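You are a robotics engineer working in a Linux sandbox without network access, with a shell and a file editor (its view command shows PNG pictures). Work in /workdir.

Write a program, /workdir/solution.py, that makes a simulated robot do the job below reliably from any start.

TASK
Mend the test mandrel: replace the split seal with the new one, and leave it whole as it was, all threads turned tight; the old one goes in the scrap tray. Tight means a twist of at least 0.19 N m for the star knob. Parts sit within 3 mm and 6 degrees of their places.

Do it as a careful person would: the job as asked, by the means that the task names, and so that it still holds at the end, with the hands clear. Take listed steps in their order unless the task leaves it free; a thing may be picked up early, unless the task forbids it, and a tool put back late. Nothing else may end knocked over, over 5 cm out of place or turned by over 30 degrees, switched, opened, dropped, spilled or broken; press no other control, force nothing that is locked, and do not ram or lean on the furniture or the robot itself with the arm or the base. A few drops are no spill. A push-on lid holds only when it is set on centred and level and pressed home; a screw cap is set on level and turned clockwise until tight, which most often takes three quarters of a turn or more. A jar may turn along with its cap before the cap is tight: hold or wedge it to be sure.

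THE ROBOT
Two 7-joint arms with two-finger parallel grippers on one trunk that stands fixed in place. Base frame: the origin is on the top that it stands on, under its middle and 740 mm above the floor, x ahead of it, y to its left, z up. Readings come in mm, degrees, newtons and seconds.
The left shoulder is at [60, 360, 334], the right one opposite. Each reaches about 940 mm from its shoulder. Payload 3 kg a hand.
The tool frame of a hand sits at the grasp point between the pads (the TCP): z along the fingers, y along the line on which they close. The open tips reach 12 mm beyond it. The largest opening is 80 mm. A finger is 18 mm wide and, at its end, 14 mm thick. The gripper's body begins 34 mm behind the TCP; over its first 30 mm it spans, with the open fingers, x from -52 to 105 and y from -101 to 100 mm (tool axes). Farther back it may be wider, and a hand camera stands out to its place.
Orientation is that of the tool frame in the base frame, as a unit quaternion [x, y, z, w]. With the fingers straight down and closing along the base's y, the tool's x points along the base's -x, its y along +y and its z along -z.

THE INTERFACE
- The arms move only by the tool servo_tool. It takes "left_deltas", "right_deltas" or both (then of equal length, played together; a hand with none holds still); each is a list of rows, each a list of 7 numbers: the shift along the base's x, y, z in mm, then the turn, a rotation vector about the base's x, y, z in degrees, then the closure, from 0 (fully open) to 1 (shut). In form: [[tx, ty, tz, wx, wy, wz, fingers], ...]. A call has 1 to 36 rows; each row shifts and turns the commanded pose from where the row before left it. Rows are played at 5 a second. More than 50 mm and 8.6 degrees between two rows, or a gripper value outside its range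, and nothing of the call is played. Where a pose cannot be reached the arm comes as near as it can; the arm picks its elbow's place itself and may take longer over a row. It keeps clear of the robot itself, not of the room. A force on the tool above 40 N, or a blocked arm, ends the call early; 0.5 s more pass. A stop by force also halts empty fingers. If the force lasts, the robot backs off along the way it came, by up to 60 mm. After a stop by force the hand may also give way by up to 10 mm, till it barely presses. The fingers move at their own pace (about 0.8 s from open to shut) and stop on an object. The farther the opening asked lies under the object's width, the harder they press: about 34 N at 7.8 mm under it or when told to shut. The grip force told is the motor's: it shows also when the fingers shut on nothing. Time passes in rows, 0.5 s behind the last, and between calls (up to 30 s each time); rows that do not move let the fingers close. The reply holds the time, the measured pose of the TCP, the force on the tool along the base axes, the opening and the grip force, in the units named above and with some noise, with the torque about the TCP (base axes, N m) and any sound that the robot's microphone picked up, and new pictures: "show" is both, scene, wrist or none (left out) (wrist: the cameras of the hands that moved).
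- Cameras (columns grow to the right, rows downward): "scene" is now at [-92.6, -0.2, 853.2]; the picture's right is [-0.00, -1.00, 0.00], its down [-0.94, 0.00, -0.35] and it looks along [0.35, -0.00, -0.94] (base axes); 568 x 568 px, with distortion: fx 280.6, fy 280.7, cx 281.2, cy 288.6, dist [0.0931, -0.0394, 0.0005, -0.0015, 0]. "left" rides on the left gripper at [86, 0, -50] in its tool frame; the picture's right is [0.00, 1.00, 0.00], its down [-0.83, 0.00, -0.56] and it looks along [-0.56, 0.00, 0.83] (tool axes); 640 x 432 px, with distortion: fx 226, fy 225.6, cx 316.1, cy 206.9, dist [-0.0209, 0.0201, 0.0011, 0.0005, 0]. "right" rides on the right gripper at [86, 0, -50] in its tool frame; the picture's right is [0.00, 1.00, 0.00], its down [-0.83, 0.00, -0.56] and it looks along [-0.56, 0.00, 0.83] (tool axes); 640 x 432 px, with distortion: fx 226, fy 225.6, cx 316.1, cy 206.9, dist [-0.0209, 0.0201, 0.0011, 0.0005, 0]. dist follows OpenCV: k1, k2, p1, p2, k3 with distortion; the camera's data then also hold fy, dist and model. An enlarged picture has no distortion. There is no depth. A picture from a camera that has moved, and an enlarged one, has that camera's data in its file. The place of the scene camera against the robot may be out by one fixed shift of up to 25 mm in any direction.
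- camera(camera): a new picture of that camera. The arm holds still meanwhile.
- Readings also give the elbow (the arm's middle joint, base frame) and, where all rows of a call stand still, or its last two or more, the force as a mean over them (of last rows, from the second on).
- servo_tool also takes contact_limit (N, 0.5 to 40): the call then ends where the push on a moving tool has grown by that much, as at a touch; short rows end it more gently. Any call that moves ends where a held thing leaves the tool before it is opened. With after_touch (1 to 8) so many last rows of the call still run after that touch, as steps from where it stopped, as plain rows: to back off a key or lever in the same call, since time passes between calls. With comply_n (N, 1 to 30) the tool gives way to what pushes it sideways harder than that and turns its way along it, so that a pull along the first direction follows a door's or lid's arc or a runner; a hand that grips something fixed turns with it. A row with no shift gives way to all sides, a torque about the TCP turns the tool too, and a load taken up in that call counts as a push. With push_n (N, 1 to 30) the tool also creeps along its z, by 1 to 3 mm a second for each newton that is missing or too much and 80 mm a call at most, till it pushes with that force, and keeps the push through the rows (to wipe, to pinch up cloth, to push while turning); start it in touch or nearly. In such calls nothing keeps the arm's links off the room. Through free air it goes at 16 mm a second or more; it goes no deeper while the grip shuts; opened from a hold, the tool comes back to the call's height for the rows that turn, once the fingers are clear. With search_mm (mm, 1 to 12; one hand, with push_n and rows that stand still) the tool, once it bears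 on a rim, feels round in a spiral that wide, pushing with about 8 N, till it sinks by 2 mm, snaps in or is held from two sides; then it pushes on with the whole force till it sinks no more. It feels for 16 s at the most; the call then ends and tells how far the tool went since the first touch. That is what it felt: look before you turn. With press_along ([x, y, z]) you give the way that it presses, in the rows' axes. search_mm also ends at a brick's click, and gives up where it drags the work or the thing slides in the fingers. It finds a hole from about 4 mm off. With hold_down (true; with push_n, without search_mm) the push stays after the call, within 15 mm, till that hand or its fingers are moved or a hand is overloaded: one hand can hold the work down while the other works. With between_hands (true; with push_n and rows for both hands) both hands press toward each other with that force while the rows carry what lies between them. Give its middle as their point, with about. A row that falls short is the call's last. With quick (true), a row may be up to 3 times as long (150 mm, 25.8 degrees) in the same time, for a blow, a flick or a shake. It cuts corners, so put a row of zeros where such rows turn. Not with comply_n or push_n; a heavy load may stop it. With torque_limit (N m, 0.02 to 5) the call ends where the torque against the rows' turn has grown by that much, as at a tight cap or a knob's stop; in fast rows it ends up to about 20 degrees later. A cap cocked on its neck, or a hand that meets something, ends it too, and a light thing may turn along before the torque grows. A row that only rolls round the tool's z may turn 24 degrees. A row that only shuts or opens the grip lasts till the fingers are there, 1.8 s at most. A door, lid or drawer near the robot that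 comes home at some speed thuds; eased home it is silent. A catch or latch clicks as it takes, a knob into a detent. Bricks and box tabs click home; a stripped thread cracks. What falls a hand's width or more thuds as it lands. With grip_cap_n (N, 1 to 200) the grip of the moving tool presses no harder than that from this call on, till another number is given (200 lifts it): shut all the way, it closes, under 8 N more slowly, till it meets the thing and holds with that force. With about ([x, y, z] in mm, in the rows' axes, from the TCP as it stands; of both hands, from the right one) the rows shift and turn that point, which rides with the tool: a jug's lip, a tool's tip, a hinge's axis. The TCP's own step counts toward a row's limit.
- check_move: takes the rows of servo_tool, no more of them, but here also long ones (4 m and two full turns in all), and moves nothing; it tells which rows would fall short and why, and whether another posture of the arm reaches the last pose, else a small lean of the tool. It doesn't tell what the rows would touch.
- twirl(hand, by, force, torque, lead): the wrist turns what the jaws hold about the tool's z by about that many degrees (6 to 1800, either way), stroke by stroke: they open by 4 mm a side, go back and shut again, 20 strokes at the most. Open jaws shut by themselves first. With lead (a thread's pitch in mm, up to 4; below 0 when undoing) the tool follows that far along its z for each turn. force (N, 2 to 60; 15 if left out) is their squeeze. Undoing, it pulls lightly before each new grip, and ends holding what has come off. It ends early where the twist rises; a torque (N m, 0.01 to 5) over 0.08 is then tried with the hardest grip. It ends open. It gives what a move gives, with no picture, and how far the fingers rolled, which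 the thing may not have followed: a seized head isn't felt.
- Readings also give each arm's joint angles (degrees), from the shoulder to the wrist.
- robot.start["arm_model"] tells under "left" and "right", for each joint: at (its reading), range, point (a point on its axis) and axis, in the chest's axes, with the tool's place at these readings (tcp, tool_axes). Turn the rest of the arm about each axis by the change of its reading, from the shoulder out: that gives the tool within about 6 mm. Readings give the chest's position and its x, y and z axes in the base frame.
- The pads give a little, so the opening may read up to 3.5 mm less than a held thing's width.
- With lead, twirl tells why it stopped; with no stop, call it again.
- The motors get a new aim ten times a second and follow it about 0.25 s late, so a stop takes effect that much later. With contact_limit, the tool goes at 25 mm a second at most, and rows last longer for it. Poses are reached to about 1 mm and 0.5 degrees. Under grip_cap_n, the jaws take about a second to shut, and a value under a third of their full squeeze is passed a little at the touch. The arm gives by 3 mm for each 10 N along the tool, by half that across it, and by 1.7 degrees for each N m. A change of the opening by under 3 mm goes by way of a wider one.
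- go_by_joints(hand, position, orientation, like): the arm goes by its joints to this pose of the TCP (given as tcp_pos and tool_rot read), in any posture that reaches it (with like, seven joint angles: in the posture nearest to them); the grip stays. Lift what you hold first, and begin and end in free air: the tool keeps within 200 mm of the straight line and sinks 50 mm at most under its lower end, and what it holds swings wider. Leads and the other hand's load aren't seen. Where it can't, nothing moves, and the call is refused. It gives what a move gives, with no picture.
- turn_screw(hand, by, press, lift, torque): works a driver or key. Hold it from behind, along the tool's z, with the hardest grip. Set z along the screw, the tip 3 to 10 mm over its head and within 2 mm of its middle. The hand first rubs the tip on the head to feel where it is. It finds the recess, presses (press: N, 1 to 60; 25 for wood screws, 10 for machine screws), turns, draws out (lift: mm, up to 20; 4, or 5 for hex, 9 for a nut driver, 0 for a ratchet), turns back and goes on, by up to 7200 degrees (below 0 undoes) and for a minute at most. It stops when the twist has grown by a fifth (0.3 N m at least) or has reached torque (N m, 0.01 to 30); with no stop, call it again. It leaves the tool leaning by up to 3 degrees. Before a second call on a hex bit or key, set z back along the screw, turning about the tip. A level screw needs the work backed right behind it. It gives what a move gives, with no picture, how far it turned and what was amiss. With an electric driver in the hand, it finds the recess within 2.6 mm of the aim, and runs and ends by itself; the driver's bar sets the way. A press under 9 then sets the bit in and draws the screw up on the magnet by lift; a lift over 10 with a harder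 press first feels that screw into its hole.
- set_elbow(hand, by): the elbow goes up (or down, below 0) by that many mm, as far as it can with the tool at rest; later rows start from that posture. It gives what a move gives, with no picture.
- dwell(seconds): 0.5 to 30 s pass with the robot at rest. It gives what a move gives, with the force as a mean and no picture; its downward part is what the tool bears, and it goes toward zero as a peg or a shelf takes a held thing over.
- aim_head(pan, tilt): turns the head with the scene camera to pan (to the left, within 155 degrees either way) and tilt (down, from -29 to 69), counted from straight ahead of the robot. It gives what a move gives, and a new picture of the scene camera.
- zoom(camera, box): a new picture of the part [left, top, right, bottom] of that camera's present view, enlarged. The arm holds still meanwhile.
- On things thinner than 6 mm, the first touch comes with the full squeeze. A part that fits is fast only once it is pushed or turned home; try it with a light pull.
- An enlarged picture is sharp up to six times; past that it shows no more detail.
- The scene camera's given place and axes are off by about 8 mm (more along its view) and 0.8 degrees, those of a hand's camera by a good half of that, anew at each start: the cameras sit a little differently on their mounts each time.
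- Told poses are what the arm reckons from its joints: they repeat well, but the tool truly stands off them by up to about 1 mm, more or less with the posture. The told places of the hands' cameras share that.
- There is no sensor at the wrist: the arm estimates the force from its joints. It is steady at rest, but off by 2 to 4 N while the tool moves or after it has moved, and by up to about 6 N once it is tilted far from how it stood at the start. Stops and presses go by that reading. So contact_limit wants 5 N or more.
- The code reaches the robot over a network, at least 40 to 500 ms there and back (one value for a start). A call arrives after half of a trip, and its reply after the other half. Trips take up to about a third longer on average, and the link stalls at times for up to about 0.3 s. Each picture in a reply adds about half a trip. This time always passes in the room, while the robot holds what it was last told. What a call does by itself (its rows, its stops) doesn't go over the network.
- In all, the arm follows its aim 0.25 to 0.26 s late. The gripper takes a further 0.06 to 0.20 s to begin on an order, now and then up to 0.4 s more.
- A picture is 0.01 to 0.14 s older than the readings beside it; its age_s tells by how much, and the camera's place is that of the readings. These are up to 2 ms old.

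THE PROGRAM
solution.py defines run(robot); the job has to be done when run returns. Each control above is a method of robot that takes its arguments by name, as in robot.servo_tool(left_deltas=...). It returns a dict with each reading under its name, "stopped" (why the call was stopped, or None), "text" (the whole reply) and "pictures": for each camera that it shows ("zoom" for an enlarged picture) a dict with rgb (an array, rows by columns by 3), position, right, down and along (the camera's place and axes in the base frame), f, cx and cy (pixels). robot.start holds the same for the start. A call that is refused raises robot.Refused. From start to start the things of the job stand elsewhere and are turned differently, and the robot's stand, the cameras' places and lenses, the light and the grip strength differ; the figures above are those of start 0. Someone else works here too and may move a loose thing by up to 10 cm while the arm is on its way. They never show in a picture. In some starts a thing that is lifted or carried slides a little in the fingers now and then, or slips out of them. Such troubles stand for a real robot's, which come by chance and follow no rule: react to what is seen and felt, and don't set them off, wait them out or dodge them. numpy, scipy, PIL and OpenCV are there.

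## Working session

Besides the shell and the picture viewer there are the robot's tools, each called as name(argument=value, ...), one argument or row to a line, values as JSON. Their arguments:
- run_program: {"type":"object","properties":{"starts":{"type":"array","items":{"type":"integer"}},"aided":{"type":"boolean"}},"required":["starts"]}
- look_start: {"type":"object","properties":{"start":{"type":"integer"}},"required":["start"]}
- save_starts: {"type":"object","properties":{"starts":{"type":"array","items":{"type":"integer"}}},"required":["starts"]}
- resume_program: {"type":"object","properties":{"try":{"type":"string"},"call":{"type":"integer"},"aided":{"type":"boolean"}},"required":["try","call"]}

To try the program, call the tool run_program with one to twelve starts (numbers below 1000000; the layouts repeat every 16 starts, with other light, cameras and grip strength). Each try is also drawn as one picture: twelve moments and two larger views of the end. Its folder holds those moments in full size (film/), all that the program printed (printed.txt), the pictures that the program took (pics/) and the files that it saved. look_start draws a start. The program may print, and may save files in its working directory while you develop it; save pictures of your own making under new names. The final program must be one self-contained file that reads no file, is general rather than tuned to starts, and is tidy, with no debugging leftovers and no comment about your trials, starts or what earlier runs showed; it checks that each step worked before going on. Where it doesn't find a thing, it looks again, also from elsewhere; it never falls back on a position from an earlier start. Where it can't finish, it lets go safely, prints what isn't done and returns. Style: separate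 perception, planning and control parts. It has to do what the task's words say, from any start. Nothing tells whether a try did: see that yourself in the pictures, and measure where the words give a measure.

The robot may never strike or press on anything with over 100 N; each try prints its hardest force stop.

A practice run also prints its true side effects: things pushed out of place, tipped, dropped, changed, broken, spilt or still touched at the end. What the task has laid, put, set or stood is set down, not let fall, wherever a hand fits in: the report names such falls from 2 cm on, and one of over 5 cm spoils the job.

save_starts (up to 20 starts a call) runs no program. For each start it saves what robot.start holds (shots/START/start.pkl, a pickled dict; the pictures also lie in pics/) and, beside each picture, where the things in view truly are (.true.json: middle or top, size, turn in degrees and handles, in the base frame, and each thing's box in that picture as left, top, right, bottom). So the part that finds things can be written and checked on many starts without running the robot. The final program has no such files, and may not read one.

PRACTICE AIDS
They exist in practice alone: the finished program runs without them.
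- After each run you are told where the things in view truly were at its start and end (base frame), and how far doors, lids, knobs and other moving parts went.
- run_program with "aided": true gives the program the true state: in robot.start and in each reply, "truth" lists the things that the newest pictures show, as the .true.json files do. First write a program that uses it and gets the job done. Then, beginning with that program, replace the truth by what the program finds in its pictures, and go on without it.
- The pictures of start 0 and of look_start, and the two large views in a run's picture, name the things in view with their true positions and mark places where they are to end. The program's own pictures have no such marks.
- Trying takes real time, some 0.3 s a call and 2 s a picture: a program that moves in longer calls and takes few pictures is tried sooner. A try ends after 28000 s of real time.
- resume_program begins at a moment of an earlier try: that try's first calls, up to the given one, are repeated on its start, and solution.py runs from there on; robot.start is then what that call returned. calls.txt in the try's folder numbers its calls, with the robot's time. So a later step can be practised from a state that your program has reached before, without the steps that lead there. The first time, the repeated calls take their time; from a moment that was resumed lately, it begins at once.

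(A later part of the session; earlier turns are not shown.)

```bash
cd /workdir && wc -l src/* && cat src/0head.py && cat src/1perception.py
```

```text
  214 src/0head.py
  502 src/1perception.py
  288 src/2planning.py
  150 src/3control.py
  367 src/4job.py
 1521 total
"""Replace the split seal of the port test mandrel.

The star knob and the pressure ring are taken off and laid aside, the split seal is laid in the
scrap tray, and the new seal, the ring and the knob go back on; the knob is then turned tight.

The file has four parts: perception (pictures to places), planning (places to hand poses and
routes), control (moves of the robot), and the job that ties them together.
Units are mm, degrees and newtons, in the base frame unless said otherwise.
"""
from dataclasses import dataclass, field
from itertools import islice, product

import cv2
import numpy as np
from scipy.optimize import least_squares
from scipy.spatial.transform import Rotation

# ======================================================================================
# The things of the job and the robot's build
# ======================================================================================


@dataclass(frozen=True)
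class Part:
    name: str
    radius: float
    height: float
    grip_height: float  # of the TCP over the part's middle when it is held
    warmth: tuple       # range of log(R / B)
    greenness: tuple    # range of log(G * G / (R * B))
    seat: float         # height of its middle on the whole mandrel

    @property
    def opening(self):
        """How far the fingers are opened to go round it."""
        return 2 * self.radius + 7


KNOB = Part("star knob", 23.0, 26.0, 8.0, (-0.10, 0.32), (-0.10, 0.16), 109.0)
RING = Part("pressure ring", 23.0, 14.0, 7.5, (0.27, 3.0), (0.05, 3.0), 88.0)
OLD_SEAL = Part("split seal", 27.0, 16.0, 6.5, (0.23, 0.95), (-0.17, 0.11), 73.0)
NEW_SEAL = Part("new seal", 27.0, 16.0, 6.5, (0.75, 3.0), (-3.0, -0.10), 73.0)

KNOB_LOBES = 6
KNOB_RADII = (22.8, 20.8, 19.3)                # from the tip of a lobe to the hollow beside it
KNOB_UPPER_EDGE, KNOB_UNDERSIDE = 11.2, -0.5   # heights over the knob's middle
KNOB_HUB_RADIUS = 11.8
THREAD_PITCH = 1.5
STUD_TOP = 109.0
TIGHT, TIGHTENING_TORQUE = 0.19, 0.30          # N m
PLATE = np.array([120.0, 150.0, 15.0])
BOLTS = np.array([[x, y, 17.5] for x in (-46.6, 46.6) for y in (-61.5, 61.5)])
BOLT_RADIUS = 5.0
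TRAY = np.array([130.0, 150.0, 22.0])
TRAY_WALL, TRAY_FLOOR, TRAY_CORNER = 3.0, 4.0, 12.0
LEAFLET = np.array([193.0, 420.0, 265.0])
LEAFLET_LEAN = 0.555  # how far its face falls back for each mm of height

SIDE = {"left": 1.0, "right": -1.0}
SHOULDER = {hand: np.array([60.0, 360.0 * side, 334.0]) for hand, side in SIDE.items()}
FINGERS_DOWN = Rotation.from_quat([0.0, 1.0, 0.0, 0.0])
FULL_OPENING = 80.0
GRIPPER_COLOUR = np.array([1.03, 1.0, 0.92])
UP = np.array([0.0, 0.0, 1.0])
# The fixed body of the robot: boxes as (low corner, high corner), rods as (end, end, radius).
BODY_BOXES = [((-95, 265, 0), (90, 455, 100)), ((-95, -455, 0), (90, -265, 100)),
              ((-100, -27, 90), (85, 27, 122))]
BODY_RODS = [((60, 360, 0), (60, 360, 70), 75), ((60, -360, 0), (60, -360, 70), 75),
             ((60, 360, 0), (60, 360, 334), 62), ((60, -360, 0), (60, -360, 334), 62),
             ((0, 0, 0), (0, 0, 50), 55), ((10, 0, 120), (-130, 0, 800), 22)]


class Trouble(Exception):
    """A step did not work; it may be tried again."""


class NoWay(Trouble):
    """The hand cannot get to where it is wanted."""


@dataclass
class Frame:
    """A position and an orientation."""
    at: np.ndarray
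    turn: Rotation

    def out(self, points):
        return np.asarray(points, float) @ self.turn.as_matrix().T + self.at

    def into(self, points):
        return (np.asarray(points, float) - self.at) @ self.turn.as_matrix()

    def __mul__(self, inner):
        return Frame(self.out(inner.at), self.turn * inner.turn)

    def seen_from(self, other):
        return Frame(other.into(self.at), other.turn.inv() * self.turn)

    @property
    def axis(self):
        return self.turn.apply(UP)

    @property
    def tilt(self):
        return float(np.degrees(np.arccos(np.clip(self.axis[2], -1, 1))))

    @property
    def heading(self):
        return bearing(self.turn.apply([1.0, 0.0, 0.0]))


def spin(vector):
    return Rotation.from_rotvec(np.array(vector, float), degrees=True)


def flat_frame(x, y, z=0.0, heading=0.0):
    return Frame(np.array([x, y, z], float), spin(UP * heading))


def bearing(vector):
    return float(np.degrees(np.arctan2(vector[1], vector[0])))


def wrap(angle, period=360.0):
    return (angle + period / 2) % period - period / 2


def norm(vectors):
    return np.linalg.norm(vectors, axis=-1)


def unit(vectors):
    return vectors / np.maximum(norm(vectors), 1e-9)[..., None]


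def corners(low, high):
    return np.array(list(product(*zip(low, high))), float)


def finger_boxes(opening):
    """The two tips, then the two stems, in the tool frame."""
    half = opening / 2
    return [((-9, half, -12), (9, half + 14, 12)), ((-9, -half - 14, -12), (9, -half, 12)),
            ((-11, half + 4, -40), (11, half + 28, -12)),
            ((-11, -half - 28, -40), (11, -half - 4, -12))]


def circle(radius, z, count=48):
    angle = np.linspace(0, 2 * np.pi, count, endpoint=False)
    return np.column_stack([radius * np.cos(angle), radius * np.sin(angle), np.zeros(count) + z])


def knob_radius(points):
    """How far the knob reaches out in the direction of each point."""
    angle = np.degrees(np.arctan2(points[:, 1], points[:, 0]))
    return np.interp(abs(wrap(angle, 360 / KNOB_LOBES)), np.linspace(0, 180 / KNOB_LOBES, 3), KNOB_RADII)


def rims(part):
    """The edge loops of a part in its own frame, each with the way (up or down) its flat side faces."""
    half = part.height / 2
    if part is not KNOB:
        bevel = 0.3
        return [(circle(part.radius - bevel, way * (half - bevel), 96), way) for way in (1, -1)]
    radius = knob_radius(circle(1, 0, 96))
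    return [(circle(radius, KNOB_UPPER_EDGE, 96), 1), (circle(radius, KNOB_UNDERSIDE, 96), -1),
            (circle(KNOB_HUB_RADIUS, -half), -1)]


def rim_points(part):
    return np.vstack([loop for loop, _ in rims(part)])


@dataclass
class Bench:
    """What is known about the things on the table."""
    mandrel: Frame = None
    scrap_tray: Frame = None
    seal_tray: Frame = None
    leaflet: Frame = None                      # at the middle of its front foot edge
    parts: dict = field(default_factory=dict)  # Part -> Frame, for those that are not held

    def trays(self):
        return [tray for tray in (self.scrap_tray, self.seal_tray) if tray is not None]

    def floor(self, point):
        """The height of what lies under a point."""
        if covers(self.mandrel, PLATE, point):
            return PLATE[2]
        return TRAY_FLOOR if any(covers(tray, TRAY, point) for tray in self.trays()) else 0.0

    def on_post(self, point):
        return norm(point[:2] - self.mandrel.at[:2]) < 20 and point[2] > 60

    def stack(self):
        """The parts on the mandrel's post, from the bottom up."""
        return sorted((part for part, frame in self.parts.items() if self.on_post(frame.at)),
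                      key=lambda part: part.seat)

    def column_height(self):
        return max([STUD_TOP] + [self.parts[part].at[2] + part.height / 2 for part in self.stack()])


@dataclass
class Load:
    """A part in the fingers, with its pose in the tool frame."""
    part: Part
    frame: Frame


def covers(frame, size, point, inset=0.0):
    return bool(np.all(abs(frame.into(point)[:2]) < size[:2] / 2 - inset))


# ======================================================================================
# Perception
# ======================================================================================


def colour_cast(picture):
    """The tint of a hand's camera, judged by the gripper's body at the foot of its picture."""
    rgb = np.asarray(picture["rgb"], float)
    body = np.median(rgb[-14:-4, rgb.shape[1] // 3:-rgb.shape[1] // 3], axis=(0, 1)) + 8
    return body / body[1] / GRIPPER_COLOUR


class View:
    """One picture, free of distortion and tint, with the pose of its camera."""

    def __init__(self, picture, mount, cast):
        self.focal = np.array([picture["f"], picture.get("fy", picture["f"])], float)
        self.centre = np.array([picture["cx"], picture["cy"]], float)
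        rgb = np.ascontiguousarray(picture["rgb"], np.uint8)
        self.clear = np.ones(rgb.shape[:2], np.uint8)
        if picture.get("dist") is not None:
            lens = np.array([[self.focal[0], 0, self.centre[0]],
                             [0, self.focal[1], self.centre[1]], [0, 0, 1]])
            rgb, self.clear = (cv2.undistort(layer, lens, np.array(picture["dist"], float))
                               for layer in (rgb, self.clear))
        self.rgb = cv2.GaussianBlur((rgb / cast).astype(np.float32), (0, 0), 0.7)
        red, self.light, blue = cv2.split(np.log(self.rgb + 8))
        self.redness, self.warmth, self.greenness = red - self.light, red - blue, 2 * self.light - red - blue
        axes = np.array([picture["right"], picture["down"], picture["along"]], float).T
        self.told = Frame(np.array(picture["position"], float), Rotation.from_matrix(axes))
        self.remount(mount)

    def remount(self, mount):
        """Correct the told camera pose by a shift and a turn in the camera's own axes."""
        self.camera = self.told * Frame(np.array(mount[:3]), spin(mount[3:]))

    def project(self, points):
        local = self.camera.into(points)
        return local[..., :2] / np.maximum(local[..., 2:], 5.0) * self.focal + self.centre

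    def on_level(self, pixels, z):
        flat = (np.asarray(pixels, float) - self.centre) / self.focal
        rays = self.camera.turn.apply(np.concatenate([flat, np.ones_like(flat[..., :1])], -1))
        return self.camera.at + rays * (z - self.camera.at[2]) / np.minimum(rays[..., 2:], -1e-3)

    def scale(self, point):
        """Pixels for each mm at a point."""
        return self.focal[0] / max(self.camera.into(point)[2], 20.0)

    def hide(self, points):
        """Leave out whatever lies behind the convex body with these corners."""
        if np.any(self.camera.into(points)[:, 2] > 5):
            hull = cv2.convexHull(np.round(self.project(points)).astype(np.int32))
            cv2.fillConvexPoly(self.clear, hull, 0)

    def hide_hand(self, tool, opening):
        for low, high in finger_boxes(opening):
            self.hide(tool.out(corners(np.array(low) - 1.0, np.array(high) + 1.0)))
        self.hide(tool.out(corners((-30, -104, -70), (30, 104, -33))))

    def hide_robot(self):
        for low, high in BODY_BOXES:
            self.hide(corners(low, high))
        for start, end, radius in BODY_RODS:
            ceiling = self.camera.at[2] - 60
            share = np.clip((ceiling - start[2]) / (end[2] - start[2]), 0, 1)
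            top = np.array(start) + share * (np.array(end) - start)
            self.hide(np.vstack([circle(radius, 0) + start, circle(radius, 0) + top]))

    def shows(self, pixels):
        return sample(self.clear, pixels, cv2.INTER_NEAREST) > 0

    def likeness(self, part):
        """From 0 to 1 for each pixel: how well its colour suits a part."""
        def within(layer, limits):
            return np.clip(np.minimum(layer - limits[0], limits[1] - layer) / 0.08 + 0.5, 0, 1)
        suits = within(self.warmth, part.warmth) * within(self.greenness, part.greenness)
        if part is KNOB:
            usual = np.percentile(self.light[::4, ::4], 70)
            suits = suits * np.clip((usual - 0.22 - self.light) / 0.2, 0, 1)
        return suits.astype(np.float32)


def sample(layer, pixels, how=cv2.INTER_LINEAR):
    """The values of a picture at pixels (an array of any shape, by 2); 0 outside of it."""
    flat = np.clip(pixels.reshape(-1, 2), -9, 9999).astype(np.float32)
    table = np.zeros((-(-len(flat) // 1024) * 1024, 2), np.float32)
    table[:len(flat)] = flat
    values = cv2.remap(layer, table.reshape(-1, 1024, 2), None, how)
    return values.reshape(len(table), -1)[:len(flat)].reshape(pixels.shape[:-1] + layer.shape[2:])


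# ---- Plate, trays and leaflet: the pose at which an outline has the best contrast ----

def rectangle_probes(size):
    """Pairs of points just inside and just outside of the top edge of a block."""
    def probes(gap):
        along = np.linspace(-0.8, 0.8, 7)
        edge = np.array([p for t in along for p in ((1, t), (-1, t), (t, 1), (t, -1))])
        outward = np.column_stack([np.trunc(edge), np.zeros(len(edge))])
        points = np.column_stack([edge * size[:2] / 2, np.full(len(edge), size[2])])
        return points - gap * outward, points + gap * outward
    return probes


def tray_rim_probes(gap):
    """Points on the bright top of a tray's wall, paired with points to either side of it."""
    beside = rectangle_probes(TRAY - [TRAY_WALL, TRAY_WALL, 0])
    return np.vstack(beside(0.0)), np.vstack(beside(gap + 2.0))


def leaflet_probes(gap):
    half = LEAFLET[1] / 2
    edge = [(y, 0, 0, -1) for y in np.linspace(-half + 12, half - 12, 16)]
    edge += [(side * half, z, side, 0) for side in (-1, 1) for z in np.linspace(15, 200, 8)]
    y, z, out_y, out_z = np.array(edge).T
    inside = np.column_stack([(z - gap * out_z) * LEAFLET_LEAN, y - gap * out_y, z - gap * out_z])
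    return inside, np.column_stack([z * LEAFLET_LEAN + gap * out_z, y + gap * out_y, z])


def outline_contrast(views, layers, pairs, xs, ys, headings):
    """The best of a grid of poses, as (contrast, x, y, heading)."""
    places = np.array([(x, y, 0.0) for x in xs for y in ys])
    best = (-np.inf, 0.0, 0.0, 0.0)
    for heading in headings:
        total, count = 0.0, 0.2 * len(views) * len(pairs[0])
        for view, layer in zip(views, layers):
            inner, outer = (view.project(places[:, None] + spin(UP * heading).apply(p)) for p in pairs)
            shown = view.shows(inner) & view.shows(outer)
            total = total + (np.tanh(sample(layer, inner) - sample(layer, outer)) * shown).sum(1)
            count = count + 0.8 * shown.sum(1)
        score = total / count
        best = max(best, (score.max(), *places[score.argmax(), :2], heading))
    return best


def refine_outline(views, layers, probes, frame, stages):
    """Search ever closer round a pose; a stage is (gap, step in mm, step in degrees)."""
    x, y, heading = *frame.at[:2], frame.heading
    steps = np.arange(-3, 4)
    for gap, step, turn in stages:
        score, x, y, heading = outline_contrast(views, layers, probes(gap), x + step * steps,
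                                                y + step * steps, heading + turn * steps)
    return flat_frame(x, y, 0.0, heading), score


def search_table(views, layers, pairs, last, steps=(14, 14), headings=range(-90, 90, 15)):
    """A rough pose: anywhere on the table, or within a hand's move of where the thing was last."""
    low, high = ((0, -480), (500, 560)) if last is None else (last.at[:2] - 125, last.at[:2] + 125)
< truncated lines 371-413 >
...e, tray_rim_probes(3.0), rough.at[0] + steps,
                                            rough.at[1] + steps, range(first, first + 90, 3))
        fits.append(fit(flat_frame(x, y, 0, heading), 0.0))
    frame, score = best_fit(fits)
    return frame if score > 0.47 else None


def find_leaflet(views, last):
    light = [view.light / 0.15 for view in views]
    paper = [cv2.morphologyEx(layer, cv2.MORPH_CLOSE, np.ones((5, 5))) for layer in light]
    rough = search_table(views, paper, leaflet_probes(9.0), last, (7, 16), range(-39, 40, 3))
    frame, score = refine_outline(views, light, leaflet_probes, rough, [(6.0, 3.5, 0.8), (4.0, 1.2, 0.3)])
    if last and refine_outline(views, light, leaflet_probes, last, [(4.0, 1.5, 0.4)])[1] > score - 0.2:
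        return last
    return frame if score > 0.6 else None


def leaflet_corners(leaflet):
    half, top = LEAFLET[1] / 2 + 2, LEAFLET[2] + 4
    return leaflet.out([(x, y, z) for y in (-half, half)
                        for x, z in ((0, 0), (top * LEAFLET_LEAN, top), (LEAFLET[0], 0))])


# ---- Parts: a model's outline is fitted to the edges in the picture ----

@dataclass
class Edges:
    """Points of a part's outline (in its own frame) and the picture's edges next to them."""
    view: View
    points: np.ndarray
    normals: np.ndarray
    pixels: np.ndarray
    weights: np.ndarray
    scale: float

    def misses(self, frame):
        offsets = self.view.project(frame.out(self.points)) - self.pixels
        return (offsets * self.normals).sum(1) / self.scale

    def residuals(self, frame, spread):
        misses = self.misses(frame) / max(spread, 0.4 / self.scale)
        return self.weights * np.sign(misses) * np.sqrt(np.log1p(misses ** 2))

    def hits(self, frame):
        return (abs(self.misses(frame)) < max(0.6, 0.9 / self.scale)) & (self.weights > 0.3)


def within_knob(points, sight):
    """Which points of a lower edge of the knob are seen against, or hidden by, the rest of it."""
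    def at_level(z):
        return (points + sight * ((z - points[:, 2]) / sight[:, 2])[:, None])[:, :2]
    if points[0, 2] > KNOB_UNDERSIDE - 1:
        return norm(at_level(-KNOB.height / 2)) < KNOB_HUB_RADIUS
    return np.any([norm(at_level(z)) < knob_radius(at_level(z)) for z in (KNOB_UNDERSIDE, KNOB_UPPER_EDGE)], 0)


def outline(view, part, frame):
    """The points of a part that lie on its outline in a view, and the outline's normals there."""
    eye = frame.into(view.camera.at)
    points, tangents, outward = [], [], []
    for loop, way in rims(part):
        tangent = np.roll(loop, -1, 0) - loop
        middle = loop + tangent / 2
        wall = unit(np.cross(tangent, UP))
        sight = eye - middle
        keep = (way * sight[:, 2] > 0) != ((wall * sight).sum(1) > 0)
        if part is KNOB and way < 0:
            keep &= ~within_knob(middle, sight)
        points.append(middle[keep])
        tangents.append(unit(tangent[keep]))
        outward.append((wall + way * UP)[keep])
    points = np.vstack(points)
    pixels = view.project(frame.out(points))
    along, away = (view.project(frame.out(points + 0.2 * np.vstack(step))) - pixels
                   for step in (tangents, outward))
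    normals = unit(along[:, ::-1] * [1, -1])
    normals *= np.sign((normals * away).sum(1))[:, None]
    shown = view.shows(pixels)
    return points[shown], normals[shown]


def match_edges(view, likeness, part, frame, reach):
    """Look up to `reach` mm across the expected outline for where the part's colour ends."""
    points, normals = outline(view, part, frame)
    scale = view.scale(frame.at)
    pixels = view.project(frame.out(points))
    if len(points) < 8:
        return Edges(view, points, normals, pixels, np.zeros(len(points)), scale)
    span = max(2.5, reach * scale)
    offsets = np.arange(-span, span + 0.25, 0.5)
    line = pixels[:, None] + offsets[:, None] * normals[:, None]
    across = normals[:, None]
    aside = across[..., ::-1] * [1, -1]
    step = norm(sum(sample(view.rgb, line + k * aside + across) - sample(view.rgb, line + k * aside - across)
                    for k in (-1.2, 0, 1.2)) / 3)
    depth = np.clip(1.2 * scale, 2.0, 5.0)
    inside, outside = sample(likeness, line - depth * across), sample(likeness, line + depth * across)
    merit = step * (0.03 + inside) * (1 - 0.75 * outside) * view.shows(line + depth * across)
    merit *= view.shows(line - across) * (1 - 0.4 * (offsets / span) ** 2)
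    peak = (step >= np.roll(step, 1, 1)) & (step >= np.roll(step, -1, 1))
    peak[:, [0, -1]] = False
    merit *= peak
    rows, best = np.arange(len(points)), np.clip(merit.argmax(1), 1, len(offsets) - 2)
    before, top, after = (step[rows, best + k] for k in (-1, 0, 1))
    shift = offsets[best] + 0.25 * np.clip((after - before) / np.maximum(2 * top - before - after, 1e-3), -1, 1)
    return Edges(view, points, normals, pixels + shift[:, None] * normals,
                 np.clip(merit[rows, best] / 10, 0, 1), scale)


def fit_part(views, part, guess, prior, reaches=(6.0, 3.0, 1.5, 1.0)):
    """The pose of a part near a guess, and the share of its outline that the pictures confirm."""
    colours = [view.likeness(part) for view in views]
    frame = guess
    for reach in reaches:
        edges = [match_edges(view, colour, part, frame, reach) for view, colour in zip(views, colours)]

        def moved(change, base=frame):
            return Frame(base.at + change[:3], spin(change[3:]) * base.turn)

        def residuals(change):
            trial = moved(change)
            return np.concatenate([e.residuals(trial, reach / 4) for e in edges] + [prior(trial), change / 10])

        frame = moved(least_squares(residuals, np.zeros(6), max_nfev=12).x)
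    hits = np.concatenate([e.hits(frame) for e in edges])
    return frame, hits.sum() / max(len(hits), 40)


def lobe_turns(part):
    return [spin(UP * angle) for angle in ((0, 20, -20) if part is KNOB else (0,))]


def fit_level(views, part, at, upside_down=False, z_spread=0.3):
    """Fit a part that lies level, with its middle near a point."""
    def prior(frame):
        return np.append(frame.axis[:2] * 600, (frame.at[2] - at[2]) * 3 / z_spread)
    side = spin([180 * upside_down, 0, 0])
    return best_fit(fit_part(views, part, Frame(np.array(at, float), turn * side), prior)
                    for turn in lobe_turns(part))


def fit_resting(views, part, near, floor):
    """Fit a part that lies flat on a floor, either way up."""
    at = np.array([near[0], near[1], floor + part.height / 2])
    upright = fit_level(views, part, at)
    if part is not KNOB or upright[1] > 0.85:
        return upright
    return best_fit([upright, fit_level(views, part, at, upside_down=True)])


def fit_lying(views, part, near, floor):
    """Fit a part that lies on a floor in any attitude; the flat ones are tried first."""
    level = fit_resting(views, part, near, floor)
    if level[1] > 0.8:
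        return level
    body = rim_points(part)

    def prior(frame):
        return [(frame.out(body)[:, 2].min() - floor) * 3]

    guesses = []
    for tilt, heading in product((25, 55, 88), range(0, 360, 45)):
        turn = spin(UP * heading) * spin([tilt, 0, 0])
        guess = Frame(np.array([near[0], near[1], floor - turn.apply(body)[:, 2].min()]), turn)
        guesses.append(fit_part(views, part, guess, prior, (10.0, 4.0)))
    guesses.sort(key=lambda fit: -fit[1])
    tilted = best_fit(fit_part(views, part, Frame(guess.at, guess.turn * turn), prior)
                      for guess, _ in guesses[:4] for turn in lobe_turns(part))
    return tilted if tilted[1] > level[1] + 0.1 else level


def fit_on_post(views, part, mandrel):
    """Fit a part that is on the post: on its seat, or else hung up anywhere above it."""
    seat = mandrel.at + UP * part.seat
    seated = fit_level(views, part, seat, z_spread=2.0)
    if seated[1] > 0.8:
        return seated

    def prior(frame):
        return np.append((frame.at - seat)[:2] * 0.5, frame.axis[:2] * 10)

    higher = best_fit(fit_part(views, part, Frame(seat + UP * rise, turn), prior, (8.0, 5.0, 2.5, 1.2, 1.0))
                      for rise in range(5, int(STUD_TOP + 15 - part.seat), 7) for turn in lobe_turns(part))
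    return higher if higher[1] > seated[1] + 0.1 else seated


def fit_held(view, part, tool, expected):
    """The pose of a held part in the tool frame, and how well the picture confirms it."""
    def prior(frame):
        held = frame.seen_from(tool)
        return np.append((held.at - expected.at) * [0.2, 1.0, 0.2], held.axis[1] * 100)
    guess = tool * expected
    frame, support = best_fit(fit_part([view], part, Frame(guess.at, guess.turn * turn), prior,
                                       (8.0, 5.0, 2.5, 1.2, 1.0)) for turn in lobe_turns(part))
    return frame.seen_from(tool), support


def spot_part(view, part):
    """Places where a picture has a patch of about a part's colour and size, likeliest first."""
    mask = ((view.likeness(part) > 0.5) & (view.clear > 0)).astype(np.uint8)
    mask = cv2.morphologyEx(mask, cv2.MORPH_OPEN, np.ones((3, 3)))
    patches = []
    for contour in cv2.findContours(mask, cv2.RETR_EXTERNAL, cv2.CHAIN_APPROX_SIMPLE)[0]:
        hull = view.on_level(cv2.convexHull(contour)[:, 0], 0.7 * part.height)
        (x, y), sides, _ = cv2.minAreaRect(hull[:, :2].astype(np.float32))
        length, width = max(sides) / (2 * part.radius), min(sides) / (2 * part.radius)
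        if 0.65 < length < 1.7 and width > 0.25 and -120 < x < 640 and abs(y) < 700:
            patches.append((abs(length - 1.05) + abs(width - 1) / 2, x, y))
    return [np.array([x, y, part.height / 2]) for _, x, y in sorted(patches)]


def find_part(views, part, bench):
    """The pose of a part that lies loose, where it was last or elsewhere; None if it is not seen."""
    last = bench.parts.get(part)
    places = [place for view in views for place in spot_part(view, part)[:4]]
    trials = [(fit_resting, place) for place in places]
    if last is None:
        trials += [(fit_lying, place) for place in places]
    elif share_shown(views, last.out(rim_points(part))) > 0.6:
        trials.insert(0, (fit_resting if abs(last.axis[2]) > 0.99 else fit_lying, last.at))
    for fit, place in trials:
        frame, support = fit(views, part, place, bench.floor(place))
        if support > 0.72:
            return frame
    return None


def update_bench(bench, views, parts):
    """Bring the bench up to date with wide pictures. Returns the names of the things that are seen."""
    found = {"leaflet": find_leaflet(views, bench.leaflet)}
    bench.leaflet = found["leaflet"] or bench.leaflet
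    for view in views if bench.leaflet else []:
        view.hide(leaflet_corners(bench.leaflet))
    found["mandrel"] = bench.mandrel = bench.mandrel or find_plate(views)
    for view in views if bench.mandrel else []:
        view.hide(bench.mandrel.out(np.vstack([circle(28, 30), circle(26, bench.column_height())])))
    found["scrap tray"] = find_tray(views, True, bench.scrap_tray)
    found["seal tray"] = find_tray(views, False, bench.seal_tray)
    bench.scrap_tray = found["scrap tray"] or bench.scrap_tray
    bench.seal_tray = found["seal tray"] or bench.seal_tray
    for part in parts:
        found[part.name] = find_part(views, part, bench)
        if found[part.name]:
            bench.parts[part] = found[part.name]
    return {name for name, frame in found.items() if frame}


# ---- The mandrel's axis and the true seat of a hand camera, found together ----

def find_bolt(view, expected, reach):
    """The pixel of a bolt's head near where it is expected, or None."""
    step = 0.5
    grid = np.arange(-reach - 8, reach + 8 + step / 2, step)
    pixels = view.project(np.stack([*np.meshgrid(grid, grid), np.zeros((len(grid),) * 2)], -1) + expected)
    paint = cv2.GaussianBlur(sample(view.light - 3 * np.minimum(view.redness, 0.1), pixels), (0, 0), 1)
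    disc = np.hypot(*np.meshgrid(*[np.arange(-8, 8 + step / 2, step)] * 2))
    score = cv2.matchTemplate(paint, np.clip(disc - BOLT_RADIUS, -0.5, 0.5).astype(np.float32),
                              cv2.TM_CCOEFF_NORMED)
    row, column = np.unravel_index(score.argmax(), score.shape)
    if score.max() < 0.8 or not (0 < row < len(score) - 1 and 0 < column < len(score) - 1):
        return None
    fine = [(a - c) / (2 * (a - 2 * b + c)) for a, b, c in
            (score[row, column - 1:column + 2], score[row - 1:row + 2, column])]
    pixel = view.project(expected + np.append((np.array([column, row]) + fine) * step - reach, 0))
    return pixel if view.shows(pixel[None])[0] else None


def sight_axis(view, mandrel):
    """The foot of the mandrel's axis as it appears from the arm's present posture."""
    found = [(bolt, find_bolt(view, bolt, 4)) for bolt in mandrel.out(BOLTS)]
    shifts = [view.on_level(pixel, bolt[2]) - bolt for bolt, pixel in found if pixel is not None]
    return mandrel.at + sum(shifts) / (len(shifts) + 0.5)


def calibrate(views, mandrel, doubt, top_part):
    """Fit the camera's mount and the mandrel's pose to the plate's bolts and the topmost part.

    `doubt` is how far off the given mandrel may be. Returns the mount and the mandrel.
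    """
    def unpack(values):
        for view in views:
            view.remount(values[:6])
        plate = flat_frame(*(mandrel.at[:2] + values[6:8]), 0.0, mandrel.heading + values[8])
        return plate, flat_frame(*(plate.at[:2] + values[9:11]), seat + values[11], values[12])

    def residuals(values, bolts, edges):
        plate, top = unpack(values)
        misses = np.ravel([(view.project(plate.out(bolt)) - pixel) / view.scale(plate.at) / 0.4
                           for view, bolt, pixel in bolts])
        return np.concatenate([np.sign(misses) * np.sqrt(2 * np.log1p(misses ** 2)), values / spreads]
                              + [0.25 * e.residuals(top, 0.4) for e in edges])

    seat = top_part.seat if top_part else 0.0
    play = 0.1 if top_part is KNOB else 0.4
    spreads = np.array([3, 3, 8, 0.3, 0.3, 0.3, doubt, doubt, doubt / 3, play, play, 0.4, 1e3])
    values = np.zeros(len(spreads))
    for bolt_reach, edge_reach in ((18, None), (5, None), (3, 2.5), (3, 1.0)):
        plate, top = unpack(values)
        bolts = [(view, bolt, find_bolt(view, plate.out(bolt), bolt_reach)) for view in views for bolt in BOLTS]
        bolts = [found for found in bolts if found[2] is not None]
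        if len(bolts) < len(views) + 2:
            raise Trouble("the bolts of the mandrel's plate are not seen")
        edges = []
        if edge_reach and top_part:
            top, _ = fit_level(views[-1:], top_part, top.at, z_spread=3.0)
            values[12] = top.heading
            edges = [match_edges(view, view.likeness(top_part), top_part, top, edge_reach) for view in views]
        values = least_squares(residuals, values, args=(bolts, edges), max_nfev=40).x
    return values[:6], unpack(values)[0]
```

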